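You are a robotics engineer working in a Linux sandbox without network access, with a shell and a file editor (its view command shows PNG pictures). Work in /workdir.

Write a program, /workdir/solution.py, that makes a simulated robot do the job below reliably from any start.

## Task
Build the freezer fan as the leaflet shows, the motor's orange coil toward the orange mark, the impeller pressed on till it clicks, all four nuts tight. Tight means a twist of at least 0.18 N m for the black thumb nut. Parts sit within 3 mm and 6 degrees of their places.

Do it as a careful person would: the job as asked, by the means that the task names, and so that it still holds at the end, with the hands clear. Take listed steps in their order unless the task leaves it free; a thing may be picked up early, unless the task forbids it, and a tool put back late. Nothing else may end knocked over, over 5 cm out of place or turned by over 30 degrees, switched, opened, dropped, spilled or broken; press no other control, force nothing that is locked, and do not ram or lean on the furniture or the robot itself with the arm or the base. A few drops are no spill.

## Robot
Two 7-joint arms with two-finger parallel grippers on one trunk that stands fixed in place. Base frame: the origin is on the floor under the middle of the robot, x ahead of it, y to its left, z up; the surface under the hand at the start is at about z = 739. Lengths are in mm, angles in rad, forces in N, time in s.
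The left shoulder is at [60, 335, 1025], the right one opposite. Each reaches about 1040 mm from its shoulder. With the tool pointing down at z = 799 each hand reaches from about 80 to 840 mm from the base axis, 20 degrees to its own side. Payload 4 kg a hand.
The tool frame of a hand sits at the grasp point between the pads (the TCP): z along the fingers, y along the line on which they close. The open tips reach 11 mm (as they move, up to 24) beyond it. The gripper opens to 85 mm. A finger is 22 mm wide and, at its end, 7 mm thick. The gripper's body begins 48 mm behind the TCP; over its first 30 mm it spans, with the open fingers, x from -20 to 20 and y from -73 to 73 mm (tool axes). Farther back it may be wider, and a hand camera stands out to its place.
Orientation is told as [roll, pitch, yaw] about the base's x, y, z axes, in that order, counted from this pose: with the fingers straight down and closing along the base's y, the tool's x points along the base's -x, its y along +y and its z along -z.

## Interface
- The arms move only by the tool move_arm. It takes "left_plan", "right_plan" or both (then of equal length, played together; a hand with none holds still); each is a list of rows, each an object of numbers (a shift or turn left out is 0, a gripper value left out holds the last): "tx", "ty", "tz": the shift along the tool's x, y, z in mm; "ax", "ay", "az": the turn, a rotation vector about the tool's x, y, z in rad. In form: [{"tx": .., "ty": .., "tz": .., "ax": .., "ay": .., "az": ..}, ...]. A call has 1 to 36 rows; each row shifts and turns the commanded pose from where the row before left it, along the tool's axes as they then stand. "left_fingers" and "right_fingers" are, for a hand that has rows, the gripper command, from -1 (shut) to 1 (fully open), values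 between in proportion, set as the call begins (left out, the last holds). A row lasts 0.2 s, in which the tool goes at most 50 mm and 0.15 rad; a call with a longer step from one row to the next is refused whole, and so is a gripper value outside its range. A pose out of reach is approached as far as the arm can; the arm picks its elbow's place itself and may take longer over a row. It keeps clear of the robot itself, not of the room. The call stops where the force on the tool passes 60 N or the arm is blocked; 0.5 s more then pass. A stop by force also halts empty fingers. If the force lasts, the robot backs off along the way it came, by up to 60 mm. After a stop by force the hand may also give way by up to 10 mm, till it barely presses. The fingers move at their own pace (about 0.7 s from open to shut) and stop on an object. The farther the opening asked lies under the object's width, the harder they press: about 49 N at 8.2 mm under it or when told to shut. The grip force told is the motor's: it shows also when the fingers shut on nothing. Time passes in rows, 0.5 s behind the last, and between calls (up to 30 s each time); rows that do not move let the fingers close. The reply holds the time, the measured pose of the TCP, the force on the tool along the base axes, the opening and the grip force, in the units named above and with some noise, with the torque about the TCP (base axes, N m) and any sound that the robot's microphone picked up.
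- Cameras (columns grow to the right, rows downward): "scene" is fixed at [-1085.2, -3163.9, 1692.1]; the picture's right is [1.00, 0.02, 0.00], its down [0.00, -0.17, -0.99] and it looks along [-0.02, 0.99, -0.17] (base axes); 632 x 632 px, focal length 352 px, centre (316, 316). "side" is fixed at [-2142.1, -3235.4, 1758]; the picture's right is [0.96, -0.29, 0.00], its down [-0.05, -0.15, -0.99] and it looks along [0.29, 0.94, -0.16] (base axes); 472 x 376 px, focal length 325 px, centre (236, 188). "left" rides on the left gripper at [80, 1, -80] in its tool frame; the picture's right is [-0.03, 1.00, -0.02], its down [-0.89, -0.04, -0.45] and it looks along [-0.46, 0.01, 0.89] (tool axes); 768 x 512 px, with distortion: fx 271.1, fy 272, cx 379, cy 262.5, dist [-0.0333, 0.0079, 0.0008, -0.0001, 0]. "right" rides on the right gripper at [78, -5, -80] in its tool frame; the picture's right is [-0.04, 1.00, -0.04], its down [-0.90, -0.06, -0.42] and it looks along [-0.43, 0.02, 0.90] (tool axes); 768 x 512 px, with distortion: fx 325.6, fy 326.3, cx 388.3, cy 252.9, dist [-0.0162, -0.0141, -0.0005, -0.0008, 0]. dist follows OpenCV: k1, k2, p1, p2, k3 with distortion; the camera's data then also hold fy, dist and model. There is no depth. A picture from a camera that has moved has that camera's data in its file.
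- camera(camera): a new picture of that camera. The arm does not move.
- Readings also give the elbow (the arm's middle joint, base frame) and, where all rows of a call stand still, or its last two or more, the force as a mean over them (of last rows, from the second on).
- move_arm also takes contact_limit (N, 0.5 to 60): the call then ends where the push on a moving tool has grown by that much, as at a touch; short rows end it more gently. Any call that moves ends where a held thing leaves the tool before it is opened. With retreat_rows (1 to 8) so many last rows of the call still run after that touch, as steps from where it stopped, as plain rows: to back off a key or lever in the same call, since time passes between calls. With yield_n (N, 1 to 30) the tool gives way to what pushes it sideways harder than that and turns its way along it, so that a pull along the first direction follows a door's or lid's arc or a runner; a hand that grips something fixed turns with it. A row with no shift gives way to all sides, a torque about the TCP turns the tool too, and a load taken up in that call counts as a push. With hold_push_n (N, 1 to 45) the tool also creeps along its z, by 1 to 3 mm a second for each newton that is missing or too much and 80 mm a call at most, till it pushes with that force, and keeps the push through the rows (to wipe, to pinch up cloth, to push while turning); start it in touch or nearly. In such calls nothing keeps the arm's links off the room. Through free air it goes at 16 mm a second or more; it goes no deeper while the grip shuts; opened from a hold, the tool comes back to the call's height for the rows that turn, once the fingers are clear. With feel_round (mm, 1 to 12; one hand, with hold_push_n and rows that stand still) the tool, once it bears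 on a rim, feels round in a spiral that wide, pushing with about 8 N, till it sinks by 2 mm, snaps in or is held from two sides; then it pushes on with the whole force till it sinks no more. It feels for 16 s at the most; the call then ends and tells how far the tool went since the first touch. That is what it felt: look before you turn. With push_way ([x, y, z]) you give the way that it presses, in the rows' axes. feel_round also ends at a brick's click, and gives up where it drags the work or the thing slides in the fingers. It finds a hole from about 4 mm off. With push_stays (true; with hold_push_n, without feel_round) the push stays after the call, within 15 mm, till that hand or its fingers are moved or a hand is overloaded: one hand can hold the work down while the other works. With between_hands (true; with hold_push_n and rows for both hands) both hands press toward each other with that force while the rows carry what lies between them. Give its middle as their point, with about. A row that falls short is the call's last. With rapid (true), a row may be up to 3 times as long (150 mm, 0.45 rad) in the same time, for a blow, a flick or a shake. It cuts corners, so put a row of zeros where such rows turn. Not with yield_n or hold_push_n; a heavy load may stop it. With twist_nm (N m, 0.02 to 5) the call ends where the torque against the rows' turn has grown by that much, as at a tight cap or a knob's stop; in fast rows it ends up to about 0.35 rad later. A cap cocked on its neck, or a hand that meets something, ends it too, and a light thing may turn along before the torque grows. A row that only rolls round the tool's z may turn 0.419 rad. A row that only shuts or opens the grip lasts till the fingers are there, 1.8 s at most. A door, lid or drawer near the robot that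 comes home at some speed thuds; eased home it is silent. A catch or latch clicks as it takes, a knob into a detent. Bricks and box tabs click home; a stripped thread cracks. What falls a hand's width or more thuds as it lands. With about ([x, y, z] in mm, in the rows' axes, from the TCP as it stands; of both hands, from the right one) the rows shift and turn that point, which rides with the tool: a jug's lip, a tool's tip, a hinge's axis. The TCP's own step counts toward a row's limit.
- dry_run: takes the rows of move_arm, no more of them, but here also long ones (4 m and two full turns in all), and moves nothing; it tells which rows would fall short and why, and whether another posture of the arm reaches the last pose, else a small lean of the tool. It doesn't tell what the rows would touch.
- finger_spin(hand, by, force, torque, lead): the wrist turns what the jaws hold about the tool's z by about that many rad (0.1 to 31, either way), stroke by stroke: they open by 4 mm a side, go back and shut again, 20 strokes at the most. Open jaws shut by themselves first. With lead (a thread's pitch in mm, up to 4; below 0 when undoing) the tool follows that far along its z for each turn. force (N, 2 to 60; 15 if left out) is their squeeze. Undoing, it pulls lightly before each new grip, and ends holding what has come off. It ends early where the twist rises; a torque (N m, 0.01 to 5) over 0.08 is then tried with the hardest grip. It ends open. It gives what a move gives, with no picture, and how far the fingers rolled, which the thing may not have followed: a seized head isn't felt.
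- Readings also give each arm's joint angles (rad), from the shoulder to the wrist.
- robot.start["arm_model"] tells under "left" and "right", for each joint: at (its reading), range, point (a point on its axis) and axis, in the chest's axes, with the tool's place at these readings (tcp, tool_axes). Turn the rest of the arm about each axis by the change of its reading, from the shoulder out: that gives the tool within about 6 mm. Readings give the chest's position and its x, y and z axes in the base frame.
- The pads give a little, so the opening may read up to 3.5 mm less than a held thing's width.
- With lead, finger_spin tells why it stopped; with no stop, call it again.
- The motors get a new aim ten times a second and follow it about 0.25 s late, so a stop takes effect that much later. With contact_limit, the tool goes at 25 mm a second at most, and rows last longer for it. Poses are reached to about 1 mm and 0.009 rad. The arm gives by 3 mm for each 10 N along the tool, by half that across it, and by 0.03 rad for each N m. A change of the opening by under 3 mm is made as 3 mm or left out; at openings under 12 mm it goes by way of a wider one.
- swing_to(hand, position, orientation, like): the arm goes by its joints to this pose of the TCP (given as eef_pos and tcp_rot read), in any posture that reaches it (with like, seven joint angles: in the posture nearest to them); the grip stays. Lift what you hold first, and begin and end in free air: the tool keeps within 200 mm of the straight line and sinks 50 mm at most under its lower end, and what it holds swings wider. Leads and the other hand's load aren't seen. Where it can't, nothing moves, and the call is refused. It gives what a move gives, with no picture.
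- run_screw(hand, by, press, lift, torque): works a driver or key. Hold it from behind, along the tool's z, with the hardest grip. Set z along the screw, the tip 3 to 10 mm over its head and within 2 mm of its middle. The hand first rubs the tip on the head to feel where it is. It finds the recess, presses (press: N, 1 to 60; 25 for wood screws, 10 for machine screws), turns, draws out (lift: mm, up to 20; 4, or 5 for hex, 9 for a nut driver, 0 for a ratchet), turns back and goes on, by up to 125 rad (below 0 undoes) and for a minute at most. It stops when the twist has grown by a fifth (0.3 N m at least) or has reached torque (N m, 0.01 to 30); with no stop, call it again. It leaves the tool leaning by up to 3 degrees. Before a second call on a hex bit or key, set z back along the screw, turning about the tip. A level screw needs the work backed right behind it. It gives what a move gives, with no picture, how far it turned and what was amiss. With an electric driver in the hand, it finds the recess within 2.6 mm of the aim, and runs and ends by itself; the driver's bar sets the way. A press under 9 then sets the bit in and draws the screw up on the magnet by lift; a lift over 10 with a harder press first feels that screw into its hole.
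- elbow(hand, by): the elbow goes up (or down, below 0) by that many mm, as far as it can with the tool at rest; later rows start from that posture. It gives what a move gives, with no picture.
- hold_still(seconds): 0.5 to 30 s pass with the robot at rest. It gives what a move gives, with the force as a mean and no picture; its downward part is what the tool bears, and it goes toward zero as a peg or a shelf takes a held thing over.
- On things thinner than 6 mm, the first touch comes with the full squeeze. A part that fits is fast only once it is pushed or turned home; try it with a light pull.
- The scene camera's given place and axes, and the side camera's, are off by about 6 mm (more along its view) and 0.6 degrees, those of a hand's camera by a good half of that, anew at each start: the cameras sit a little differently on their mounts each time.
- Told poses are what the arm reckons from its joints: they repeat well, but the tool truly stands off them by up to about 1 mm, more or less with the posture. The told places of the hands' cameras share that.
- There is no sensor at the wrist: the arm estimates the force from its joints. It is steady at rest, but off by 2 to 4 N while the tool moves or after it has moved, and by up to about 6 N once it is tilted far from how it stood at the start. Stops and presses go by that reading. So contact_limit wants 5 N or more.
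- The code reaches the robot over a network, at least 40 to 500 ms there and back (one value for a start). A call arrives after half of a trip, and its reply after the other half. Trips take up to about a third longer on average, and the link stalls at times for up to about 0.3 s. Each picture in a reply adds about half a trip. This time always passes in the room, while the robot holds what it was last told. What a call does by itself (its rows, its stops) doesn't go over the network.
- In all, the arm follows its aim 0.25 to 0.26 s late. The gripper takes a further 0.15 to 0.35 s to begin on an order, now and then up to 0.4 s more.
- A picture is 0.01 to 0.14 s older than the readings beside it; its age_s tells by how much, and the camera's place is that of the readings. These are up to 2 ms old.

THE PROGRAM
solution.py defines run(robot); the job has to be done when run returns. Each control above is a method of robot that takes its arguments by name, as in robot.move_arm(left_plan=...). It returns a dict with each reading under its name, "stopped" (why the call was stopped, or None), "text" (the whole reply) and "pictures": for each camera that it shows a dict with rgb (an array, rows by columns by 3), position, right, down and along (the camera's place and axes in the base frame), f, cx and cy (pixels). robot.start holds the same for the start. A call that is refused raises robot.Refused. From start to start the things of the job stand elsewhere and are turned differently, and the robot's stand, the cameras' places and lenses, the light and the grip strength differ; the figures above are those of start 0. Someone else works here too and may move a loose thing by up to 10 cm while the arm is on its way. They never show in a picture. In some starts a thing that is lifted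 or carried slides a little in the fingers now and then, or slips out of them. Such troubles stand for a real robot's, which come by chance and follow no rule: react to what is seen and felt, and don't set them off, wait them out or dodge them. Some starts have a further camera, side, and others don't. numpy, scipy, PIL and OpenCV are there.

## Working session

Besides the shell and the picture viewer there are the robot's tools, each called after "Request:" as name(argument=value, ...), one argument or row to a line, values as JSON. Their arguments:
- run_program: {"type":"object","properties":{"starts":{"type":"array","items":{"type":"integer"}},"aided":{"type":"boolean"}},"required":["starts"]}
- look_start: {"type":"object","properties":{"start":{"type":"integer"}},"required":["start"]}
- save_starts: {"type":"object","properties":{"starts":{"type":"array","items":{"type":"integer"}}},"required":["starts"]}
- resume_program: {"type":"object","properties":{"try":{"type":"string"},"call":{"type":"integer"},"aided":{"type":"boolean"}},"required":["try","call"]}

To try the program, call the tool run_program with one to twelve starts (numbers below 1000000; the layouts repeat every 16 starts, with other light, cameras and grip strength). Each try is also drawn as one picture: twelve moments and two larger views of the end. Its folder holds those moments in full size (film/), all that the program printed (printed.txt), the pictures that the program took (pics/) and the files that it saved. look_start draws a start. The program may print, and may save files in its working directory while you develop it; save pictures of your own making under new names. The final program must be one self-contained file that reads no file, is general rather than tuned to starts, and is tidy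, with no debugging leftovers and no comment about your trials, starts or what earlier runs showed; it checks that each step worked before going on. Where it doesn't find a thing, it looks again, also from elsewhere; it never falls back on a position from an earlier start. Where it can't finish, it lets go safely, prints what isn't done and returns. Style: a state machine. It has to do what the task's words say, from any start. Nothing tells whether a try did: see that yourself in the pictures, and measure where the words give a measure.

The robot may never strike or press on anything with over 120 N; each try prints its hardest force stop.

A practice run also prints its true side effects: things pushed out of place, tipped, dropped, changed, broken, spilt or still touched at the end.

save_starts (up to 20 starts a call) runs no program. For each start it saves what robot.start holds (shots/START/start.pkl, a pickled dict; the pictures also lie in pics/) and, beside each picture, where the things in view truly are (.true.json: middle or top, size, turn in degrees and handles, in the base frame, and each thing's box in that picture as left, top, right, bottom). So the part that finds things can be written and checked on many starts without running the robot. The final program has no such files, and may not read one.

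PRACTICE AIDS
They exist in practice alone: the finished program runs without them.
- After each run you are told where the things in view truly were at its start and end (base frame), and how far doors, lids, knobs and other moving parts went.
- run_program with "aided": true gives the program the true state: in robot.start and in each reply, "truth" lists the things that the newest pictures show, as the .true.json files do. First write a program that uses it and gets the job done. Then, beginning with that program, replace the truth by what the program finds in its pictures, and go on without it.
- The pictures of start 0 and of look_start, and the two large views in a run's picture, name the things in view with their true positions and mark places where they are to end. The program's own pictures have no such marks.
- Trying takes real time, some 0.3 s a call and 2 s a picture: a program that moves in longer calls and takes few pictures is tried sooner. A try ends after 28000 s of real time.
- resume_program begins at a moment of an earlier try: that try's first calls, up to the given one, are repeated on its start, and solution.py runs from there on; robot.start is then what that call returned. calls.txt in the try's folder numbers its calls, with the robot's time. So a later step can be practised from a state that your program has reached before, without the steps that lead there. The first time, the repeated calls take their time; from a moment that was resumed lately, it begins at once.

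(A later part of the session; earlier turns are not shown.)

Request:
run_program(
  starts=[256,257,259,260,261,262,263,265,266,267,268,270],
  aided=true,
)

```text
start 256: the program ran to its end; ended at 2781 s after 867 calls; force stops 1, the hardest at 61 N; side effects: none; picture: runs/019_start256/film.png
truly, at the start (base frame, mm): fan base plate middle [625.0, -153.0, 795.0], turned -139.0 degrees; motor cushion middle [501.0, 60.0, 755.0], turned -100.0 degrees; fan motor middle [501.0, 153.0, 780.0], turned -67.0 degrees; drip ring middle [690.0, -402.0, 753.0], turned 125.0 degrees; fan shroud middle [701.0, 56.0, 766.0], turned -176.0 degrees; fan guard middle [676.0, -545.0, 756.0], turned -169.0 degrees; fan spacer middle [564.0, 235.0, 772.0], turned -42.0 degrees; fan spacer middle [580.0, 131.0, 772.0], turned -92.0 degrees; fan spacer middle [746.0, 209.0, 772.0], turned 178.0 degrees; fan spacer middle [581.0, 163.0, 772.0], turned 97.0 degrees; fan impeller middle [495.0, -359.0, 762.0], turned -63.0 degrees; black thumb nut middle [485.0, -444.0, 755.0], turned -25.0 degrees; black thumb nut middle [502.0, 250.0, 755.0], turned -61.0 degrees; black thumb nut middle [652.0, -361.0, 755.0], turned 131.0 degrees; black thumb nut middle [366.0, -476.0, 755.0], turned -97.0 degrees; fan motor board middle [627.0, 121.0, 744.0], turned -100.0 degrees
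truly, at the end (base frame, mm): fan base plate middle [613.0, -137.0, 795.0], turned -161.0 degrees; motor cushion middle [614.0, -138.0, 753.0], turned -160.0 degrees; fan motor middle [611.0, -130.0, 782.0], turned -160.0 degrees; drip ring middle [614.0, -138.0, 792.0], turned 135.0 degrees; fan shroud middle [613.0, -137.0, 812.0], turned 109.0 degrees; fan guard middle [614.0, -137.0, 838.0], turned -161.0 degrees; fan spacer middle [650.0, -61.0, 770.0], turned -56.0 degrees; fan spacer middle [537.0, -101.0, 770.0], turned 122.0 degrees; fan spacer middle [576.0, -214.0, 770.0], turned 111.0 degrees; fan impeller middle [614.0, -138.0, 812.0], turned -55.0 degrees; black thumb nut middle [537.0, -100.0, 840.0], turned 159.0 degrees; black thumb nut middle [576.0, -214.0, 840.0], turned 20.0 degrees; black thumb nut middle [650.0, -61.0, 840.0], turned 169.0 degrees; cleaning cupboard first door middle [205.0, 477.0, 953.0], turned to 0.0 degrees (shut 0.0, open 95.0); fan guard board middle [550.0, -444.0, 744.0], turned -115.0 degrees
truly, parts that move: cleaning cupboard first door turns from 0 (shut) to 95 (open) degrees: 0 at the start, 0 to 0 on the way, 0 at the end
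survey: the left arm stopped on its way: stopped in row 6 (left hand): the force on the tool passed its limit at 61 N (the readings are from after the stop); the commanded pose is now the measured one
base plate and 14 parts found
fan pulled within reach
cushion fitted
motor fitted
drip ring fitted
impeller fitted
impeller clicked
spacer fitted
spacer fitted
spacer fitted
spacer fitted
shroud fitted
guard fitted
inspect: the nut is not where it was seen
nut fitted
nut fitted
nut fitted
nut fitted
nut run down
nut run down
nut run down
nut run down
nut tightened with about 0.45 N m
nut tightened with about 0.61 N m
nut tightened with about 0.52 N m
nut tightened with about 0.53 N m
nut tightened with about 0.61 N m
nut tightened with about 0.96 N m
nut tightened with about 0.76 N m
nut tightened with about 0.80 N m
The fan is built.

start 257: the program ran to its end; ended at 2928 s after 1179 calls; force stops 0; side effects: none; picture: runs/019_start257/film.png
truly, at the start (base frame, mm): fan base plate middle [643.0, -44.0, 786.0], turned -117.0 degrees; motor cushion middle [560.0, 314.0, 747.0], turned 125.0 degrees; fan motor middle [436.0, 205.0, 773.0], turned 106.0 degrees; drip ring middle [417.0, 364.0, 745.0], turned 111.0 degrees; fan shroud middle [648.0, 164.0, 758.0], turned 26.0 degrees; fan guard middle [663.0, -275.0, 748.0], turned 172.0 degrees; fan spacer middle [549.0, 160.0, 765.0], turned 37.0 degrees; fan spacer middle [775.0, 145.0, 755.0], turned 153.0 degrees; fan spacer middle [651.0, 270.0, 765.0], turned -134.0 degrees; fan spacer middle [506.0, 124.0, 765.0], turned -159.0 degrees; fan impeller middle [506.0, -239.0, 754.0], turned -154.0 degrees; black thumb nut middle [540.0, -361.0, 748.0], turned -160.0 degrees; black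 thumb nut middle [476.0, -450.0, 748.0], turned -177.0 degrees; black thumb nut middle [565.0, -424.0, 748.0], turned 65.0 degrees; black thumb nut middle [648.0, -445.0, 748.0], turned 168.0 degrees; fan motor board middle [574.0, 246.0, 736.0], turned -84.0 degrees
truly, at the end (base frame, mm): fan base plate middle [565.0, -25.0, 786.0], turned -118.0 degrees; motor cushion middle [566.0, -25.0, 744.0], turned -118.0 degrees; fan motor middle [558.0, -21.0, 774.0], turned -118.0 degrees; drip ring middle [566.0, -25.0, 783.0], turned 63.0 degrees; fan shroud middle [565.0, -26.0, 804.0], turned -28.0 degrees; fan guard middle [566.0, -25.0, 829.0], turned 152.0 degrees; fan spacer middle [485.0, -50.0, 762.0], turned -1.0 degrees; fan spacer middle [647.0, 0.0, 762.0], turned 165.0 degrees; fan spacer middle [541.0, 56.0, 762.0], turned -154.0 degrees; fan spacer middle [591.0, -106.0, 762.0], turned -156.0 degrees; fan impeller middle [565.0, -25.0, 803.0], turned -135.0 degrees; black thumb nut middle [540.0, 56.0, 832.0], turned -84.0 degrees; black thumb nut middle [484.0, -50.0, 832.0], turned -113.0 degrees; black thumb nut middle [646.0, 0.0, 832.0], turned 32.0 degrees; black thumb nut middle [590.0, -106.0, 832.0], turned -166.0 degrees; cleaning cupboard first door middle [120.0, 516.0, 945.0], turned to -0.0 degrees (shut 0.0, open 95.0)
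truly, parts that move: cleaning cupboard first door turns from 0 (shut) to 95 (open) degrees: 0 at the start, 0 to 0 on the way, -0 at the end
base plate and 14 parts found
fan pulled within reach
cushion fitted
motor fitted
drip ring fitted
impeller fitted
impeller clicked
spacer fitted
spacer fitted
spacer fitted
spacer fitted
shroud fitted
guard fitted
nut fitted
bring: the right arm stopped on its way: stopped in row 12 (right hand): the held thing left the tool; the commanded pose is now the measured one
nut fitted
nut fitted
bring: the right arm stopped on its way: stopped in row 9 (right hand): the held thing left the tool; the commanded pose is now the measured one
inspect: the nut is not where it was seen
insert: the nut does not go on
nut fitted
nut run down
nut run down
nut run down
nut run down
nut tightened with about 0.43 N m
nut tightened with about 0.34 N m
nut tightened with about 0.40 N m
nut tightened with about 0.36 N m
tighten: the left arm stopped on its way: stopped in row 18 (left hand): the arm was blocked (upper arm on something outside); the commanded pose is now the measured one
nut tightened with about 0.39 N m
nut tightened with about 0.31 N m
nut tightened with about 0.42 N m
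nut tightened with about 0.35 N m
The fan is built.

start 259: the program ran to its end; ended at 2752 s after 875 calls; force stops 0; side effects: none; picture: runs/019_start259/film.png
truly, at the start (base frame, mm): fan base plate middle [655.0, -25.0, 785.0], turned -172.0 degrees; motor cushion middle [468.0, 156.0, 747.0], turned -90.0 degrees; fan motor middle [439.0, 248.0, 772.0], turned -92.0 degrees; drip ring middle [401.0, -397.0, 745.0], turned 46.0 degrees; fan shroud middle [727.0, 295.0, 758.0], turned 117.0 degrees; fan guard middle [623.0, -285.0, 748.0], turned 148.0 degrees; fan spacer middle [523.0, 184.0, 764.0], turned 78.0 degrees; fan spacer middle [437.0, 354.0, 764.0], turned 82.0 degrees; fan spacer middle [517.0, 310.0, 764.0], turned 32.0 degrees; fan spacer middle [699.0, 385.0, 764.0], turned -82.0 degrees; fan impeller middle [502.0, -213.0, 754.0], turned 150.0 degrees; black thumb nut middle [490.0, -288.0, 748.0], turned 20.0 degrees; black thumb nut middle [508.0, 256.0, 748.0], turned -1.0 degrees; black thumb nut middle [483.0, -407.0, 748.0], turned 70.0 degrees; black thumb nut middle [597.0, -447.0, 748.0], turned -54.0 degrees; fan motor board middle [570.0, 247.0, 736.0], turned -90.0 degrees
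truly, at the end (base frame, mm): fan base plate middle [610.0, -13.0, 785.0], turned 170.0 degrees; motor cushion middle [610.0, -14.0, 745.0], turned -10.0 degrees; fan motor middle [611.0, -6.0, 774.0], turned 170.0 degrees; drip ring middle [610.0, -14.0, 783.0], turned 62.0 degrees; fan shroud middle [610.0, -14.0, 803.0], turned 80.0 degrees; fan guard middle [610.0, -13.0, 828.0], turned 170.0 degrees; fan spacer middle [677.0, 34.0, 762.0], turned 65.0 degrees; fan spacer middle [658.0, -81.0, 762.0], turned -72.0 degrees; fan spacer middle [562.0, 54.0, 762.0], turned -148.0 degrees; fan impeller middle [610.0, -13.0, 802.0], turned 125.0 degrees; black thumb nut middle [677.0, 34.0, 830.0], turned 93.0 degrees; black thumb nut middle [562.0, 54.0, 830.0], turned -137.0 degrees; black thumb nut middle [542.0, -61.0, 830.0], turned 97.0 degrees; cleaning cupboard first door middle [176.0, 588.0, 946.0], turned to 0.0 degrees (shut 0.0, open 95.0); fan guard board middle [570.0, -301.0, 736.0], turned -101.0 degrees; fan motor board middle [570.0, 247.0, 736.0], turned -90.0 degrees
truly, parts that move: cleaning cupboard first door turns from 0 (shut) to 95 (open) degrees: 0 at the start, 0 to 0 on the way, 0 at the end
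base plate and 14 parts found
fan pulled within reach
bring: the left arm stopped on its way: stopped in row 10 (left hand): the held thing left the tool; the commanded pose is now the measured one
cushion fitted
motor fitted
drip ring fitted
impeller fitted
impeller clicked
spacer fitted
spacer fitted
spacer fitted
spacer fitted
shroud fitted
pick: the guard is not under the hand
inspect: the guard is not where it was seen
guard fitted
nut fitted
nut fitted
nut fitted
nut fitted
nut run down
nut run down
nut run down
nut run down
nut tightened with about 0.47 N m
nut tightened with about 0.49 N m
nut tightened with about 0.54 N m
nut tightened with about 0.48 N m
nut tightened with about 0.54 N m
nut tightened with about 0.61 N m
nut tightened with about 0.61 N m
nut tightened with about 0.72 N m
The fan is built.

start 260: the program ran to its end; ended at 1227 s after 519 calls; force stops 0; side effects: none; picture: runs/019_start260/film.png
truly, at the start (base frame, mm): fan base plate middle [676.0, -96.0, 802.0], turned -100.0 degrees; motor cushion middle [542.0, 124.0, 764.0], turned -91.0 degrees; fan motor middle [579.0, 229.0, 789.0], turned 22.0 degrees; drip ring middle [579.0, 338.0, 762.0], turned 63.0 degrees; fan shroud middle [687.0, 119.0, 775.0], turned -68.0 degrees; fan guard middle [727.0, -280.0, 765.0], turned -116.0 degrees; fan spacer middle [503.0, 264.0, 781.0], turned -14.0 degrees; fan spacer middle [778.0, 254.0, 781.0], turned 122.0 degrees; fan spacer middle [838.0, 137.0, 757.0], turned 88.0 degrees; fan spacer middle [681.0, 271.0, 781.0], turned 129.0 degrees; fan impeller middle [552.0, -289.0, 771.0], turned 58.0 degrees; black thumb nut middle [548.0, -368.0, 764.0], turned -109.0 degrees; black thumb nut middle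 [509.0, -397.0, 764.0], turned -176.0 degrees; black thumb nut middle [649.0, -437.0, 764.0], turned -78.0 degrees; black thumb nut middle [752.0, -464.0, 764.0], turned 91.0 degrees; cleaning cupboard first door middle [223.0, 509.0, 962.0], turned to 0.0 degrees (shut 0.0, open 95.0)
truly, at the end (base frame, mm): fan base plate middle [583.0, -47.0, 802.0], turned -99.0 degrees; motor cushion middle [582.0, -47.0, 762.0], turned 81.0 degrees; fan motor middle [574.0, -46.0, 790.0], turned -99.0 degrees; drip ring middle [582.0, -48.0, 799.0], turned 21.0 degrees; fan shroud middle [687.0, 119.0, 775.0], turned -68.0 degrees; fan guard middle [727.0, -280.0, 765.0], turned -116.0 degrees; fan spacer middle [650.0, 1.0, 778.0], turned -11.0 degrees; fan spacer middle [517.0, -96.0, 778.0], turned 102.0 degrees; fan spacer middle [535.0, 19.0, 778.0], turned 18.0 degrees; fan impeller middle [582.0, -47.0, 818.0], turned 85.0 degrees; black thumb nut middle [548.0, -368.0, 764.0], turned -109.0 degrees; black thumb nut middle [509.0, -397.0, 764.0], turned -176.0 degrees; black thumb nut middle [649.0, -437.0, 764.0], turned -78.0 degrees; cleaning cupboard first door middle [223.0, 509.0, 962.0], turned to -0.0 degrees (shut 0.0, open 95.0)
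truly, parts that move: cleaning cupboard first door turns from 0 (shut) to 95 (open) degrees: 0 at the start, 0 to 0 on the way, -0 at the end
base plate and 14 parts found
fan pulled within reach
check: the cushion does not sit in its place
cushion fitted
motor fitted
drip ring fitted
impeller fitted
impeller clicked
pick: the spacer is not under the hand
spacer fitted
spacer fitted
spacer fitted
inspect: the spacer is not where it was seen
plan: there is no way to grip the spacer
plan: there is no way to grip the spacer
plan: there is no way to grip the spacer
plan: there is no way to grip the spacer
plan: there is no way to grip the spacer
search: the left arm stopped on its way: stopped in row 8 (left hand): the arm was blocked; the commanded pose is now the measured one
plan: there is no way to grip the spacer
plan: there is no way to grip the spacer
search: the left arm stopped on its way: stopped in row 5 (left hand): the arm was blocked; the commanded pose is now the measured one
Not done: 1 x spacer not fitted, 1 x shroud not fitted, 1 x guard not fitted, 4 x nut not fitted, 4 x nut not tight

start 261: the program did not end by itself; ended at 428 s after 154 calls; force stops 0; side effects: fan slinger is still touched; picture: runs/019_start261/film.png
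truly, at the start (base frame, mm): fan base plate middle [577.0, 31.0, 784.0], turned 81.0 degrees; motor cushion middle [401.0, 258.0, 747.0], turned -96.0 degrees; fan motor middle [376.0, 389.0, 771.0], turned -143.0 degrees; drip ring middle [428.0, 425.0, 745.0], turned -101.0 degrees; fan shroud middle [520.0, 272.0, 757.0], turned 64.0 degrees; fan guard middle [608.0, -228.0, 748.0], turned 131.0 degrees; fan spacer middle [571.0, 371.0, 763.0], turned -113.0 degrees; fan spacer middle [646.0, 209.0, 763.0], turned -117.0 degrees; fan spacer middle [671.0, 365.0, 763.0], turned 129.0 degrees; fan spacer middle [473.0, 430.0, 763.0], turned -154.0 degrees; fan impeller middle [464.0, -162.0, 754.0], turned -43.0 degrees; black thumb nut middle [502.0, -258.0, 747.0], turned 52.0 degrees; black thumb nut middle [364.0, -295.0, 747.0], turned -130.0 degrees; black thumb nut middle [610.0, -357.0, 747.0], turned 158.0 degrees; black thumb nut middle [410.0, -240.0, 747.0], turned -147.0 degrees; fan guard board middle [540.0, -238.0, 735.0], turned -108.0 degrees
truly, at the end (base frame, mm): fan base plate middle [577.0, 31.0, 784.0], turned 81.0 degrees; motor cushion middle [577.0, 32.0, 744.0], turned -99.0 degrees; fan motor middle [584.0, 30.0, 772.0], turned 81.0 degrees; drip ring middle [576.0, 31.0, 817.0], turned -145.0 degrees; fan shroud middle [520.0, 272.0, 757.0], turned 64.0 degrees; fan guard middle [608.0, -228.0, 748.0], turned 131.0 degrees; fan spacer middle [571.0, 371.0, 763.0], turned -113.0 degrees; fan spacer middle [646.0, 209.0, 763.0], turned -117.0 degrees; fan spacer middle [671.0, 365.0, 763.0], turned 129.0 degrees; fan impeller middle [464.0, -162.0, 754.0], turned -43.0 degrees; black thumb nut middle [502.0, -258.0, 747.0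], turned 52.0 degrees; black thumb nut middle [364.0, -295.0, 747.0], turned -130.0 degrees; black thumb nut middle [410.0, -240.0, 747.0], turned -147.0 degrees; fan leaflet middle [871.0, 49.0, 863.0], turned -86.0 degrees; fan guard board middle [540.0, -238.0, 735.0], turned -108.0 degrees; fan motor board middle [514.0, 328.0, 735.0], turned -96.0 degrees
truly, parts that move: cleaning cupboard first door turns from 0 (shut) to 95 (open) degrees: 0 at the start, 0 to 0 on the way, 0 at the end
base plate and 14 parts found
cushion fitted
motor fitted

start 262: the program ran to its end; ended at 2669 s after 884 calls; force stops 0; side effects: none; picture: runs/019_start262/film.png
truly, at the start (base frame, mm): fan base plate middle [736.0, 11.0, 799.0], turned 61.0 degrees; motor cushion middle [501.0, 204.0, 762.0], turned -84.0 degrees; fan motor middle [503.0, 279.0, 787.0], turned 63.0 degrees; drip ring middle [551.0, 362.0, 760.0], turned 25.0 degrees; fan shroud middle [635.0, 265.0, 773.0], turned 165.0 degrees; fan guard middle [710.0, -200.0, 763.0], turned 9.0 degrees; fan spacer middle [689.0, 453.0, 770.0], turned -147.0 degrees; fan spacer middle [605.0, 382.0, 779.0], turned -145.0 degrees; fan spacer middle [734.0, 432.0, 779.0], turned 167.0 degrees; fan spacer middle [739.0, 341.0, 779.0], turned 164.0 degrees; fan impeller middle [560.0, -207.0, 769.0], turned 100.0 degrees; black thumb nut middle [612.0, -291.0, 763.0], turned 60.0 degrees; black thumb nut middle [563.0, -319.0, 763.0], turned -173.0 degrees; black thumb nut middle [672.0, -355.0, 763.0], turned 70.0 degrees; black thumb nut middle [718.0, -320.0, 763.0], turned 75.0 degrees; fan motor board middle [603.0, 296.0, 751.0], turned -84.0 degrees
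truly, at the end (base frame, mm): fan base plate middle [604.0, 50.0, 799.0], turned 41.0 degrees; fan motor middle [609.0, 44.0, 788.0], turned 41.0 degrees; fan shroud middle [604.0, 49.0, 816.0], turned 131.0 degrees; fan guard middle [604.0, 50.0, 841.0], turned 41.0 degrees; fan spacer middle [685.0, 44.0, 776.0], turned 175.0 degrees; fan spacer middle [598.0, -32.0, 776.0], turned 156.0 degrees; fan spacer middle [609.0, 130.0, 776.0], turned 135.0 degrees; fan impeller middle [604.0, 50.0, 816.0], turned 96.0 degrees; black thumb nut middle [598.0, -31.0, 843.0], turned 65.0 degrees; black thumb nut middle [685.0, 44.0, 843.0], turned 44.0 degrees; black thumb nut middle [609.0, 131.0, 843.0], turned 88.0 degrees; cleaning cupboard first door middle [171.0, 552.0, 961.0], turned to 0.0 degrees (shut 0.0, open 95.0); fan motor board middle [603.0, 296.0, 751.0], turned -84.0 degrees
truly, parts that move: cleaning cupboard first door turns from 0 (shut) to 95 (open) degrees: 0 at the start, 0 to 0 on the way, 0 at the end
base plate and 14 parts found
fan pulled within reach
cushion fitted
motor fitted
drip ring fitted
pick: the impeller is not under the hand
impeller fitted
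impeller clicked
spacer fitted
spacer fitted
spacer fitted
spacer fitted
shroud fitted
guard fitted
nut fitted
nut fitted
nut fitted
nut fitted
nut run down
nut run down
nut run down
nut run down
nut tightened with about 0.34 N m
nut tightened with about 0.42 N m
nut tightened with about 0.47 N m
nut tightened with about 0.45 N m
nut tightened with about 0.45 N m
nut tightened with about 0.46 N m
nut tightened with about 0.43 N m
nut tightened with about 0.48 N m
The fan is built.

start 263: the program ran to its end; ended at 2635 s after 825 calls; force stops 0; side effects: none; picture: runs/019_start263/film.png
truly, at the start (base frame, mm): fan base plate middle [620.0, 31.0, 796.0], turned -92.0 degrees; motor cushion middle [455.0, 237.0, 755.0], turned -95.0 degrees; fan motor middle [619.0, 436.0, 781.0], turned 97.0 degrees; drip ring middle [568.0, 400.0, 753.0], turned 76.0 degrees; fan shroud middle [677.0, 285.0, 766.0], turned 75.0 degrees; fan guard middle [574.0, -185.0, 756.0], turned -90.0 degrees; fan spacer middle [426.0, 402.0, 773.0], turned -107.0 degrees; fan spacer middle [437.0, 439.0, 773.0], turned -75.0 degrees; fan spacer middle [688.0, 417.0, 773.0], turned -6.0 degrees; fan spacer middle [525.0, 341.0, 773.0], turned 130.0 degrees; fan impeller middle [424.0, -191.0, 762.0], turned 20.0 degrees; black thumb nut middle [488.0, -318.0, 755.0], turned 55.0 degrees; black thumb nut middle [403.0, -396.0, 755.0], turned -99.0 degrees; black thumb nut middle [414.0, -315.0, 755.0], turned 3.0 degrees; black thumb nut middle [636.0, -307.0, 755.0], turned -78.0 degrees; fan guard board middle [514.0, -250.0, 744.0], turned -79.0 degrees
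truly, at the end (base frame, mm): fan base plate middle [608.0, 30.0, 796.0], turned -113.0 degrees; fan motor middle [600.0, 33.0, 784.0], turned -113.0 degrees; fan shroud middle [608.0, 29.0, 814.0], turned -23.0 degrees; fan guard middle [609.0, 29.0, 841.0], turned -113.0 degrees; fan spacer middle [641.0, -52.0, 771.0], turned 123.0 degrees; fan spacer middle [527.0, -3.0, 771.0], turned -63.0 degrees; fan spacer middle [575.0, 110.0, 771.0], turned 79.0 degrees; fan impeller middle [608.0, 30.0, 814.0], turned 20.0 degrees; black thumb nut middle [527.0, -3.0, 843.0], turned 55.0 degrees; black thumb nut middle [641.0, -51.0, 843.0], turned -85.0 degrees; black thumb nut middle [575.0, 110.0, 843.0], turned 5.0 degrees; black thumb nut middle [689.0, 62.0, 843.0], turned -118.0 degrees; cleaning cupboard first door middle [176.0, 661.0, 953.0], turned to 0.0 degrees (shut 0.0, open 95.0); fan guard board middle [514.0, -250.0, 744.0], turned -79.0 degrees; fan motor board middle [574.0, 315.0, 744.0], turned -95.0 degrees
truly, parts that move: cleaning cupboard first door turns from 0 (shut) to 95 (open) degrees: 0 at the start, 0 to 0 on the way, 0 at the end
base plate and 14 parts found
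bring: the left arm stopped on its way: stopped in row 29 (left hand): the held thing left the tool; the commanded pose is now the measured one
cushion fitted
motor fitted
drip ring fitted
impeller fitted
impeller clicked
spacer fitted
spacer fitted
spacer fitted
spacer fitted
shroud fitted
guard fitted
nut fitted
nut fitted
nut fitted
nut fitted
nut run down
nut run down
nut run down
nut run down
nut tightened with about 0.55 N m
nut tightened with about 0.50 N m
nut tightened with about 0.55 N m
nut tightened with about 0.46 N m
nut tightened with about 0.62 N m
nut tightened with about 0.71 N m
nut tightened with about 0.65 N m
nut tightened with about 0.75 N m
The fan is built.

start 265: the program ran to its end; ended at 2557 s after 850 calls; force stops 0; side effects: none; picture: runs/019_start265/film.png
truly, at the start (base frame, mm): fan base plate middle [689.0, -88.0, 785.0], turned 86.0 degrees; motor cushion middle [489.0, 163.0, 747.0], turned -95.0 degrees; fan motor middle [552.0, 278.0, 772.0], turned 131.0 degrees; drip ring middle [546.0, 363.0, 745.0], turned -122.0 degrees; fan shroud middle [676.0, 177.0, 758.0], turned 97.0 degrees; fan guard middle [670.0, -330.0, 748.0], turned 131.0 degrees; fan spacer middle [666.0, 306.0, 764.0], turned 4.0 degrees; fan spacer middle [465.0, 316.0, 764.0], turned -14.0 degrees; fan spacer middle [685.0, 342.0, 764.0], turned 146.0 degrees; fan spacer middle [774.0, 338.0, 764.0], turned 49.0 degrees; fan impeller middle [508.0, -274.0, 754.0], turned -146.0 degrees; black thumb nut middle [580.0, -388.0, 748.0], turned 37.0 degrees; black thumb nut middle [454.0, -399.0, 748.0], turned -170.0 degrees; black thumb nut middle [528.0, -450.0, 748.0], turned -117.0 degrees; black thumb nut middle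 [610.0, -474.0, 748.0], turned -50.0 degrees; fan guard board middle [582.0, -353.0, 736.0], turned -102.0 degrees
truly, at the end (base frame, mm): fan base plate middle [589.0, -25.0, 785.0], turned 66.0 degrees; fan motor middle [597.0, -29.0, 773.0], turned 65.0 degrees; drip ring middle [590.0, -26.0, 782.0], turned -177.0 degrees; fan shroud middle [589.0, -25.0, 802.0], turned 66.0 degrees; fan guard middle [589.0, -25.0, 827.0], turned 156.0 degrees; fan spacer middle [618.0, -103.0, 761.0], turned -92.0 degrees; fan spacer middle [666.0, 5.0, 761.0], turned -23.0 degrees; fan spacer middle [511.0, -55.0, 761.0], turned 78.0 degrees; fan spacer middle [560.0, 52.0, 761.0], turned 46.0 degrees; fan impeller middle [589.0, -26.0, 801.0], turned -162.0 degrees; black thumb nut middle [618.0, -102.0, 830.0], turned 16.0 degrees; black thumb nut middle [666.0, 4.0, 830.0], turned 96.0 degrees; black thumb nut middle [559.0, 53.0, 830.0], turned -101.0 degrees; black thumb nut middle [511.0, -54.0, 830.0], turned -36.0 degrees; cleaning cupboard first door middle [206.0, 556.0, 945.0], turned to 0.0 degrees (shut 0.0, open 95.0); fan guard board middle [582.0, -353.0, 736.0], turned -102.0 degrees
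truly, parts that move: cleaning cupboard first door turns from 0 (shut) to 95 (open) degrees: 0 at the start, 0 to 0 on the way, 0 at the end
base plate and 14 parts found
fan pulled within reach
cushion fitted
motor fitted
drip ring fitted
impeller fitted
impeller clicked
spacer fitted
spacer fitted
spacer fitted
spacer fitted
shroud fitted
guard fitted
nut fitted
nut fitted
nut fitted
nut fitted
nut run down
nut run down
nut run down
nut run down
nut tightened with about 0.45 N m
nut tightened with about 0.50 N m
nut tightened with about 0.50 N m
nut tightened with about 0.46 N m
nut tightened with about 0.45 N m
nut tightened with about 0.56 N m
nut tightened with about 0.48 N m
nut tightened with about 0.53 N m
The fan is built.

start 266: the program ran to its end; ended at 4723 s after 1594 calls; force stops 0; side effects: none; picture: runs/019_start266/film.png
truly, at the start (base frame, mm): fan base plate middle [685.0, 69.0, 788.0], turned -164.0 degrees; motor cushion middle [495.0, 248.0, 750.0], turned -94.0 degrees; fan motor middle [564.0, 353.0, 775.0], turned -99.0 degrees; drip ring middle [714.0, 368.0, 748.0], turned 97.0 degrees; fan shroud middle [731.0, 273.0, 761.0], turned 180.0 degrees; fan guard middle [688.0, -223.0, 751.0], turned -88.0 degrees; fan spacer middle [672.0, 377.0, 767.0], turned -83.0 degrees; fan spacer middle [538.0, 287.0, 767.0], turned 152.0 degrees; fan spacer middle [476.0, 435.0, 767.0], turned -72.0 degrees; fan spacer middle [669.0, 420.0, 767.0], turned 41.0 degrees; fan impeller middle [547.0, -164.0, 757.0], turned 67.0 degrees; black thumb nut middle [608.0, -326.0, 751.0], turned -50.0 degrees; black thumb nut middle [516.0, -339.0, 751.0], turned 178.0 degrees; black thumb nut middle [592.0, -361.0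, 751.0], turned 73.0 degrees; black thumb nut middle [702.0, -348.0, 751.0], turned 30.0 degrees; fan guard board middle [621.0, -251.0, 740.0], turned -110.0 degrees
truly, at the end (base frame, mm): fan base plate middle [597.0, 26.0, 788.0], turned -165.0 degrees; motor cushion middle [598.0, 25.0, 748.0], turned -165.0 degrees; fan motor middle [597.0, 33.0, 777.0], turned -165.0 degrees; fan shroud middle [598.0, 25.0, 805.0], turned -165.0 degrees; fan guard middle [598.0, 26.0, 830.0], turned -75.0 degrees; fan spacer middle [527.0, 66.0, 765.0], turned -174.0 degrees; fan spacer middle [638.0, 96.0, 765.0], turned 84.0 degrees; fan spacer middle [668.0, -15.0, 765.0], turned 123.0 degrees; fan spacer middle [557.0, -45.0, 765.0], turned 25.0 degrees; fan impeller middle [599.0, 26.0, 804.0], turned 78.0 degrees; black thumb nut middle [557.0, -45.0, 832.0], turned 16.0 degrees; black thumb nut middle [638.0, 96.0, 832.0], turned -96.0 degrees; black thumb nut middle [527.0, 67.0, 832.0], turned 160.0 degrees; cleaning cupboard first door middle [190.0, 640.0, 949.0], turned to 0.0 degrees (shut 0.0, open 95.0)
truly, parts that move: cleaning cupboard first door turns from 0 (shut) to 95 (open) degrees: 0 at the start, 0 to 0 on the way, 0 at the end
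base plate and 14 parts found
fan pulled within reach
cushion fitted
motor fitted
drip ring fitted
impeller fitted
impeller clicked
spacer fitted
spacer fitted
spacer fitted
spacer fitted
shroud fitted
guard fitted
nut fitted
nut fitted
nut fitted
nut fitted
nut run down
nut run down
nut run down
nut run down
tighten: a nut has borne only 0.18 N m
nut run down
tighten: a nut has borne only 0.16 N m
nut run down
tighten: a nut has borne only 0.10 N m
nut run down
tighten: a nut has borne only 0.20 N m
nut run down
tighten: a nut has borne only 0.14 N m
nut run down
nut tightened with about 0.25 N m
tighten: a nut has borne only 0.12 N m
nut run down
tighten: a nut has borne only 0.06 N m
nut run down
tighten: a nut has borne only 0.10 N m
nut run down
tighten: a nut has borne only 0.15 N m
nut run down
tighten: a nut has borne only 0.07 N m
nut run down
tighten: a nut has borne only 0.11 N m
nut run down
tighten: a nut has borne only 0.18 N m
nut run down
tighten: a nut has borne only 0.17 N m
nut run down
tighten: a nut has borne only 0.22 N m
Not done: 3 x nut not tight

start 267: the program ran to its end; ended at 142 s after 68 calls; force stops 0; side effects: none; picture: runs/019_start267/film.png
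truly, at the start (base frame, mm): fan base plate middle [729.0, 92.0, 790.0], turned -1.0 degrees; motor cushion middle [528.0, 288.0, 752.0], turned -88.0 degrees; fan motor middle [515.0, 367.0, 778.0], turned 165.0 degrees; drip ring middle [639.0, 419.0, 750.0], turned 84.0 degrees; fan shroud middle [731.0, 310.0, 763.0], turned 136.0 degrees; fan guard middle [785.0, -137.0, 753.0], turned 28.0 degrees; fan spacer middle [564.0, 378.0, 770.0], turned 167.0 degrees; fan spacer middle [593.0, 475.0, 770.0], turned 178.0 degrees; fan spacer middle [687.0, 481.0, 770.0], turned -23.0 degrees; fan spacer middle [744.0, 441.0, 770.0], turned -10.0 degrees; fan impeller middle [595.0, -131.0, 760.0], turned -70.0 degrees; black thumb nut middle [563.0, -219.0, 753.0], turned 56.0 degrees; black thumb nut middle [538.0, -281.0, 753.0], turned -97.0 degrees; black thumb nut middle [708.0, -291.0, 753.0], turned -142.0 degrees; black thumb nut middle [787.0, -279.0, 753.0], turned -48.0 degrees; fan guard board middle [687.0, -179.0, 741.0], turned -95.0 degrees
truly, at the end (base frame, mm): fan base plate middle [729.0, 92.0, 790.0], turned -1.0 degrees; motor cushion middle [528.0, 288.0, 752.0], turned -88.0 degrees; fan motor middle [515.0, 367.0, 778.0], turned 165.0 degrees; drip ring middle [639.0, 419.0, 750.0], turned 84.0 degrees; fan shroud middle [731.0, 310.0, 763.0], turned 136.0 degrees; fan guard middle [785.0, -137.0, 753.0], turned 28.0 degrees; fan spacer middle [687.0, 481.0, 770.0], turned -23.0 degrees; fan spacer middle [744.0, 441.0, 770.0], turned -10.0 degrees; fan impeller middle [595.0, -131.0, 760.0], turned -70.0 degrees; black thumb nut middle [563.0, -219.0, 753.0], turned 56.0 degrees; black thumb nut middle [538.0, -281.0, 753.0],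 turned -97.0 degrees; black thumb nut middle [708.0, -291.0, 753.0], turned -142.0 degrees; black thumb nut middle [787.0, -279.0, 753.0], turned -48.0 degrees; fan guard board middle [687.0, -179.0, 741.0], turned -95.0 degrees; fan leaflet middle [1041.0, 36.0, 869.0], turned -89.0 degrees; cleaning cupboard first door middle [211.0, 650.0, 950.0], turned to 0.0 degrees (shut 0.0, open 95.0)
truly, parts that move: cleaning cupboard first door turns from 0 (shut) to 95 (open) degrees: 0 at the start, 0 to 0 on the way, 0 at the end
Traceback (most recent call last):
  File "solution.py", line 2383, in g
    try: return f(j)
                ~^^^
  File "solution.py", line 2045, in survey
    bench, model = self.map_bench(views), plate_model().sized(0.96)
                   ~~~~~~~~~~~~~~^^^^^^^
  File "solution.py", line 2338, in g
    t=_t.process_time(); r=f(*a,**k)
                           ~^^^^^^^^
  File "solution.py", line 1846, in map_bench
    bench = Bench(views, points, np.median(points[points[:, 2] < 775, 2]) - BOARD)
  File "solution.py", line 824, in __init__
    self.leaflet = find_leaflet(points, wood, level)
                   ~~~~~~~~~~~~^^^^^^^^^^^^^^^^^^^^^
  File "solution.py", line 798, in find_leaflet
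    ends.append(steps[bare.argmax() if bare.any() else -1])
                ~~~~~^^^^^^^^^^^^^^^^^^^^^^^^^^^^^^^^^^^^^
IndexError: index -1 is out of bounds for axis 0 with size 0

start 268: the program ran to its end; ended at 2558 s after 791 calls; force stops 0; side effects: none; picture: runs/019_start268/film.png
truly, at the start (base frame, mm): fan base plate middle [564.0, -30.0, 787.0], turned -107.0 degrees; motor cushion middle [457.0, 209.0, 746.0], turned -91.0 degrees; fan motor middle [462.0, 288.0, 772.0], turned 146.0 degrees; drip ring middle [575.0, 423.0, 744.0], turned 15.0 degrees; fan shroud middle [603.0, 234.0, 757.0], turned 158.0 degrees; fan guard middle [585.0, -237.0, 747.0], turned 54.0 degrees; fan spacer middle [614.0, 429.0, 764.0], turned -43.0 degrees; fan spacer middle [424.0, 335.0, 764.0], turned -102.0 degrees; fan spacer middle [694.0, 389.0, 764.0], turned -89.0 degrees; fan spacer middle [465.0, 386.0, 764.0], turned 51.0 degrees; fan impeller middle [439.0, -199.0, 754.0], turned -161.0 degrees; black thumb nut middle [415.0, -332.0, 747.0], turned -49.0 degrees; black thumb nut middle [513.0, -405.0, 747.0], turned 164.0 degrees; black thumb nut middle [375.0, -280.0, 747.0], turned -137.0 degrees; black thumb nut middle [353.0, -346.0, 747.0], turned 67.0 degrees; fan motor board middle [562.0, 297.0, 735.0], turned -91.0 degrees
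truly, at the end (base frame, mm): fan base plate middle [561.0, -32.0, 787.0], turned -124.0 degrees; motor cushion middle [561.0, -32.0, 745.0], turned -124.0 degrees; fan motor middle [555.0, -27.0, 775.0], turned -124.0 degrees; drip ring middle [562.0, -32.0, 784.0], turned -48.0 degrees; fan shroud middle [560.0, -32.0, 805.0], turned 56.0 degrees; fan guard middle [561.0, -31.0, 831.0], turned 56.0 degrees; fan spacer middle [476.0, -48.0, 762.0], turned -101.0 degrees; fan spacer middle [577.0, -116.0, 762.0], turned 83.0 degrees; fan spacer middle [646.0, -16.0, 762.0], turned 3.0 degrees; fan impeller middle [561.0, -32.0, 804.0], turned -157.0 degrees; black thumb nut middle [476.0, -48.0, 833.0], turned -170.0 degrees; black thumb nut middle [645.0, -16.0, 833.0], turned -126.0 degrees; black thumb nut middle [576.0, -116.0, 833.0], turned -33.0 degrees; black thumb nut middle [545.0, 53.0, 833.0], turned -146.0 degrees; cleaning cupboard first door middle [144.0, 624.0, 945.0], turned to 0.0 degrees (shut 0.0, open 95.0); fan guard board middle [516.0, -280.0, 735.0], turned -105.0 degrees
truly, parts that move: cleaning cupboard first door turns from 0 (shut) to 95 (open) degrees: 0 at the start, 0 to 0 on the way, 0 at the end
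base plate and 14 parts found
cushion fitted
motor fitted
drip ring fitted
impeller fitted
impeller clicked
spacer fitted
spacer fitted
spacer fitted
spacer fitted
shroud fitted
guard fitted
nut fitted
nut fitted
nut fitted
nut fitted
nut run down
nut run down
nut run down
nut run down
nut tightened with about 0.45 N m
nut tightened with about 0.55 N m
nut tightened with about 0.56 N m
nut tightened with about 0.51 N m
nut tightened with about 0.58 N m
nut tightened with about 0.50 N m
nut tightened with about 0.49 N m
nut tightened with about 0.54 N m
The fan is built.

start 270: the program ran to its end; ended at 1544 s after 766 calls; force stops 0; side effects: none; picture: runs/019_start270/film.png
truly, at the start (base frame, mm): fan base plate middle [707.0, -83.0, 795.0], turned -130.0 degrees; motor cushion middle [504.0, 144.0, 755.0], turned -93.0 degrees; fan motor middle [485.0, 219.0, 780.0], turned -7.0 degrees; drip ring middle [669.0, 274.0, 753.0], turned -44.0 degrees; fan shroud middle [713.0, 114.0, 766.0], turned 159.0 degrees; fan guard middle [611.0, -331.0, 756.0], turned 164.0 degrees; fan spacer middle [559.0, 259.0, 772.0], turned 139.0 degrees; fan spacer middle [596.0, 203.0, 772.0], turned 31.0 degrees; fan spacer middle [573.0, 342.0, 772.0], turned -37.0 degrees; fan spacer middle [742.0, 257.0, 772.0], turned 157.0 degrees; fan impeller middle [482.0, -244.0, 762.0], turned 10.0 degrees; black thumb nut middle [500.0, -334.0, 755.0], turned 42.0 degrees; black thumb nut middle [437.0, -321.0, 755.0], turned 99.0 degrees; black thumb nut middle [527.0, -433.0, 755.0], turned 43.0 degrees; black thumb nut middle [591.0, -482.0, 755.0], turned 123.0 degrees; fan motor board middle [611.0, 222.0, 744.0], turned -93.0 degrees
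truly, at the end (base frame, mm): fan base plate middle [595.0, -83.0, 795.0], turned -130.0 degrees; motor cushion middle [596.0, -83.0, 753.0], turned 50.0 degrees; fan motor middle [590.0, -78.0, 783.0], turned -130.0 degrees; drip ring middle [597.0, -83.0, 792.0], turned -82.0 degrees; fan shroud middle [596.0, -84.0, 813.0], turned 140.0 degrees; fan guard middle [595.0, -84.0, 839.0], turned -130.0 degrees; fan spacer middle [604.0, -169.0, 771.0], turned 5.0 degrees; fan spacer middle [681.0, -76.0, 771.0], turned -103.0 degrees; fan spacer middle [510.0, -92.0, 771.0], turned 121.0 degrees; fan impeller middle [596.0, -83.0, 812.0], turned 33.0 degrees; black thumb nut middle [510.0, -91.0, 846.0], turned 84.0 degrees; black thumb nut middle [660.0, -115.0, 753.0], turned -112.0 degrees; black thumb nut middle [588.0, 2.0, 846.0], turned 163.0 degrees; cleaning cupboard first door middle [193.0, 534.0, 953.0], turned to 0.0 degrees (shut 0.0, open 95.0); fan guard board middle [562.0, -343.0, 744.0], turned -102.0 degrees
truly, parts that move: cleaning cupboard first door turns from 0 (shut) to 95 (open) degrees: 0 at the start, 0 to 0 on the way, 0 at the end
base plate and 14 parts found
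fan pulled within reach
insert: the cushion does not go on
cushion fitted
motor fitted
drip ring fitted
impeller fitted
impeller clicked
spacer fitted
spacer fitted
spacer fitted
spacer fitted
shroud fitted
bring: the right arm stopped on its way: stopped in row 4 (right hand): the held thing left the tool; the commanded pose is now the measured one
guard fitted
nut fitted
nut fitted
nut fitted
check: the nut does not sit in its place
plan: there is no way to grip the nut
inspect: the nut is not where it was seen
plan: there is no way to grip the nut
plan: there is no way to grip the nut
plan: there is no way to grip the nut
plan: there is no way to grip the nut
plan: there is no way to grip the nut
plan: there is no way to grip the nut
Not done: 1 x nut not fitted, 4 x nut not tight
```

```bash
cd /workdir; cat dev/lg.sh dev/seg.sh; ls runs/019_start261; tail -12 runs/019_start261/log.txt | cut -c1-300; tail -5 runs/019_start261/calls.txt | cut -c1-300; cat runs/019_start261/printed.txt | tail; for r in runs/019*; do echo $r $(grep '== ' $r/log.txt | tail -1); done
```

```text
#!/bin/bash
# short log: lg.sh run [pattern]
grep -v " move_a \| swing_ \|^      \|== choose\|== plan" /workdir/runs/$1/log.txt | grep -E "${2:-.}" | sed -E 's/ +/ /g; s/\[ /[/g; s/ \]/]/g; s/\. /.0 /g' | cut -c1-${3:-170}
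#!/bin/bash
# seg.sh run firstcall lastcall [width] : full log between two calls
awk -v a=$2 -v b=$3 '/^\[/{n=substr($1,2)+0} n>=a&&n<=b' /workdir/runs/$1/log.txt | grep -v "== choose\|== plan" | sed -E "s/ +/ /g; s/\[ /[/g; s/ \]/]/g; s/move_a //; s/\{'plan': /{/; s/'contact_limit'/cl/; s/'fingers'/f/; s/stopped in row/row/; s/, / /g; s/ \([0-9.]+s\)$//; s/'push_way': \[[^]]*\]//; s/ \((left|right) hand\)//; s/ sim [0-9].*//" | cut -c1-${4:-210}
calls.txt
film
film.png
log.txt
pics
printed.txt
solution.py
state.pkl
[144 p59] == pick  sim 399.8 real 530 cpu 73 mem 494
[145 p59]    403.6 l move_a {'plan': 2} [429.4, 424.8, 827.6] [-0.078, -0.208, 1.304] F [1.4, 1.4, -1.5] Mz -0.06 w 85.1 0.0  (1.6s)
[146 p59]    409.5 l move_a {'plan': 21, 'fingers': -0.11} [429.4, 424.9, 785.2] [0.004, -0.005, -2.789] F [-0.3, 2.5, -1.1] Mz -0.01 w 38.0 0.1  (2.8s)
[148 p60]    411.8 l move_a {'plan': 2} [429.5, 424.9, 785.3] [0.004, -0.005, -2.789] F [-0.2, 2.4, -1.1] Mz -0.01 w 38.0 0.2  (0.9s)
[149 p60]    414.6 l move_a {'plan': 9, 'contact_limit': 7.0} [429.1, 425.3, 766.0] [-0.005, -0.003, -2.789] F [0.9, 0.3, 0.4] Mz 0.12 w 38.0 0.1  (1.3s)
[150 p60]    417.1 l move_a {'plan': 5, 'fingers': -0.56} [429.1, 425.3, 766.3] [-0.003, 0.005, -2.789] F [0.8, 0.4, -0.2] Mz 0.08 w 27.6 57.0  (3.0s)
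[150 p60] == bring  sim 417.1 real 541 cpu 73 mem 494
[151 p60]    423.9 l move_a {'plan': 28} [577.8, 30.9, 858.4] [-0.003, 0.002, 2.716] F [0.4, 1.2, -1.8] Mz -0.01 w 27.6 56.7  (7.2s)
[152 p61]  track: True [576.5  30.9 731.4] y80.6 t0.0 s=0.73 TRUTH d=[-0.5 -0.1  1.4] y81.0 t0 (0.1s)
[152 p61]  in_hand: shift [-0.18 -0.11  0.  ] turn [-0.01  0.24  0.  ] s=0.56 TRUTH d=[ 0.2 -0.6  0.3] y-145.0 t0 (0.4s)
[152 p61]  line_up: off [ 1.14  0.41 56.21] (0.6s)
[153 p61]    427.0 l move_a {'plan': 4} [577.2, 30.7, 838.5] [0.0, -0.007, 2.716] F [0.1, 0.0, 0.3] Mz 0.04 w 27.6 57.0  (2.4s)
150 417.1 s move_arm
151 423.9 s move_arm
152 424.4 s camera
153 427.0 s move_arm
154 427.5 s camera
base plate and 14 parts found
cushion fitted
motor fitted
runs/019_start256 [867 p241] == report sim 2780.9 real 4703 cpu 322 mem 488
runs/019_start257 [1179 p315] == report sim 2927.5 real 5063 cpu 302 mem 489
runs/019_start259 [875 p245] == report sim 2751.7 real 4779 cpu 328 mem 484
runs/019_start260 [519 p211] == report sim 1226.9 real 1372 cpu 166 mem 499
runs/019_start261 [150 p60] == bring sim 417.1 real 541 cpu 73 mem 494
runs/019_start262 [884 p220] == report sim 2669.4 real 4825 cpu 228 mem 498
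runs/019_start263 [825 p224] == report sim 2635.4 real 4448 cpu 316 mem 500
runs/019_start265 [850 p213] == report sim 2556.8 real 4893 cpu 206 mem 487
runs/019_start266 [1594 p359] == report sim 4722.5 real 7851 cpu 347 mem 482
runs/019_start267 [0 p0] == survey sim 0.0 real 0 cpu 0 mem 107
runs/019_start268 [791 p212] == report sim 2558.1 real 4358 cpu 235 mem 487
runs/019_start270 [766 p304] == report sim 1544.1 real 1865 cpu 269 mem 493
```

```bash
cd /workdir; grep -n -B6 -A3 'passed its limit' runs/019_start256/log.txt | cut -c1-330 | head -30; echo; grep -n -B7 -A2 'was blocked' runs/019_start257/log.txt | cut -c1-330 | head -30
```

```text
15-[22 p8]    47.8 r move_a {'plan': 13} [621.8, -132.4, 1060.1] [0.0, -0.005, -1.593] F [0.1, 0.5, 0.1] Mz 0.08 w 85.3 0.1  (2.2s)
16-[24 p9]    53.1 r move_a {'plan': 20} [569.6, -36.0, 1060.2] [-0.004, 0.0, 2.171] F [-0.4, 0.2, -0.2] Mz -0.08 w 85.3 0.1  (2.9s)
17-[26 p10]    55.6 r move_a {'plan': 6} [423.0, -101.5, 1059.3] [-0.002, 0.002, 1.512] F [0.1, 0.1, 0.0] Mz -0.11 w 85.3 0.2  (1.4s)
18-[28 p11]    58.0 r move_a {'plan': 6} [404.1, -279.4, 1059.4] [0.0, -0.003, 1.002] F [0.1, 0.5, 0.9] Mz -0.07 w 85.3 0.1  (1.3s)
19-[30 p12]    63.3 r move_a {'plan': 20} [290.5, -314.9, 1060.0] [-0.003, 0.004, -3.052] F [0.4, -0.1, 0.7] Mz -0.1 w 85.3 0.0  (2.9s)
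20-[30 p12]  map_bench: level 737.0 front 417.0 boards 180441 leaflet [ 877.36 -109.73  872.18] [222.29 157.1    2.  ] room (np.float64(437.0), np.float64(440.0)) (3.0s)
21:[31 p12]    68.4 l move_a {'plan': 8, 'fingers': 1.0} [396.4, 381.7, 983.6] [-0.196, 0.089, 3.04] F [-2.2, -5.3, 0.3] Mz -0.05 w 85.3 0.1 stops so far: 1, the hardest at 61 N | stopped in row 6 (left hand): the force on the tool passed its limit at 61 N (the readings are from after the stop); the commanded pose is now the mea
22:[31 p12] >>> survey: the left arm stopped on its way: stopped in row 6 (left hand): the force on the tool passed its limit at 61 N (the readings are from after the stop); the commanded pose is now the measured one
23-[31 p12] == recover  sim 68.4 real 55 cpu 4 mem 254
24-[31 p12] == survey  sim 68.4 real 55 cpu 4 mem 254
25-[32 p12]    73.9 l swing_ {'position': [300.0, 335.0, 1060.0], 'orientation': [0.0, 0.0, 1.57], 'like': [0.0, 0.0, 0.0, 1.8, 0.0, 1.3, 1.57]} [299.8, 335.0, 1060.1] [-0.005, 0.002, 1.576] F [-0.3, 0.1, 0.4] Mz -0.09 w 85.3 0.2 stops so far: 1, the hardest at 61 N (3.9s)

1211-[985 p295]    2607.9 r move_a {'plan': 2} [590.9, -105.7, 852.8] [0.0, -0.003, 1.885] F [-0.9, -0.4, 0.7] Mz 0.54 w 25.5 54.7  (4.2s)
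1212-[986 p295]    2608.9 r move_a {'plan': 2} [590.9, -105.6, 852.8] [0.0, -0.005, 1.806] F [-1.6, -1.8, 0.9] Mz 0.52 w 25.3 54.9  (6.6s)
1213-[987 p295]    2609.8 r move_a {'plan': 2} [591.1, -106.2, 852.6] [0.0, -0.006, 1.719] F [-1.4, -1.0, -0.3] Mz 0.3 w 25.3 54.2  (5.0s)
1214-[988 p295]    2610.8 r move_a {'plan': 2} [590.8, -105.4, 852.9] [-0.002, -0.004, 1.646] F [-1.1, -1.7, 0.0] Mz 0.56 w 24.4 53.9  (6.0s)
1215-[989 p295]    2612.7 r move_a {'plan': 5, 'fingers': -0.16} [590.9, -105.4, 852.9] [-0.002, -0.004, 1.635] F [-0.9, -0.9, -0.3] Mz 0.2 w 35.6 0.1  (4.9s)
1216-[990 p295]    2614.5 l move_a {'plan': 5, 'fingers': -0.16} [536.9, 65.4, 850.6] [-0.002, -0.518, -1.281] F [1.9, 0.8, 1.6] Mz 0.01 w 36.1 0.0  (1.3s)
1217-[991 p295]    2618.7 r move_a {'plan': 18} [290.8, -316.8, 1058.5] [-0.007, 0.0, -3.049] F [-0.5, -0.7, 0.4] Mz 0.21 w 35.6 0.0  (3.0s)
1218:[992 p295]    2623.7 l move_a {'plan': 19} [306.3, 294.9, 1044.8] [-0.014, 0.017, -3.109] F [1.4, 0.1, 1.4] Mz 0.17 w 36.1 0.1 the left upper arm leant on something, up to 74 N | hardest press of base, trunk or arm so far: 70 N | stops so far: 1 | stopped in row 18 (left hand): the arm was blocked (upper arm on something ou
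1219:[992 p295] >>> tighten: the left arm stopped on its way: stopped in row 18 (left hand): the arm was blocked (upper arm on something outside); the commanded pose is now the measured one
1220-[992 p295] == recover  sim 2623.7 real 4488 cpu 290 mem 489
1221-[993 p295]    2627.3 l move_a {'plan': 14, 'fingers': 1.0} [562.8, -24.5, 887.8] [0.0, -0.003, -2.981] F [0.7, -0.4, 0.5] Mz 0.05 w 85.1 0.0 hardest press of base, trunk or arm so far: 70 N | stops so far: 1 (2.2s)
```

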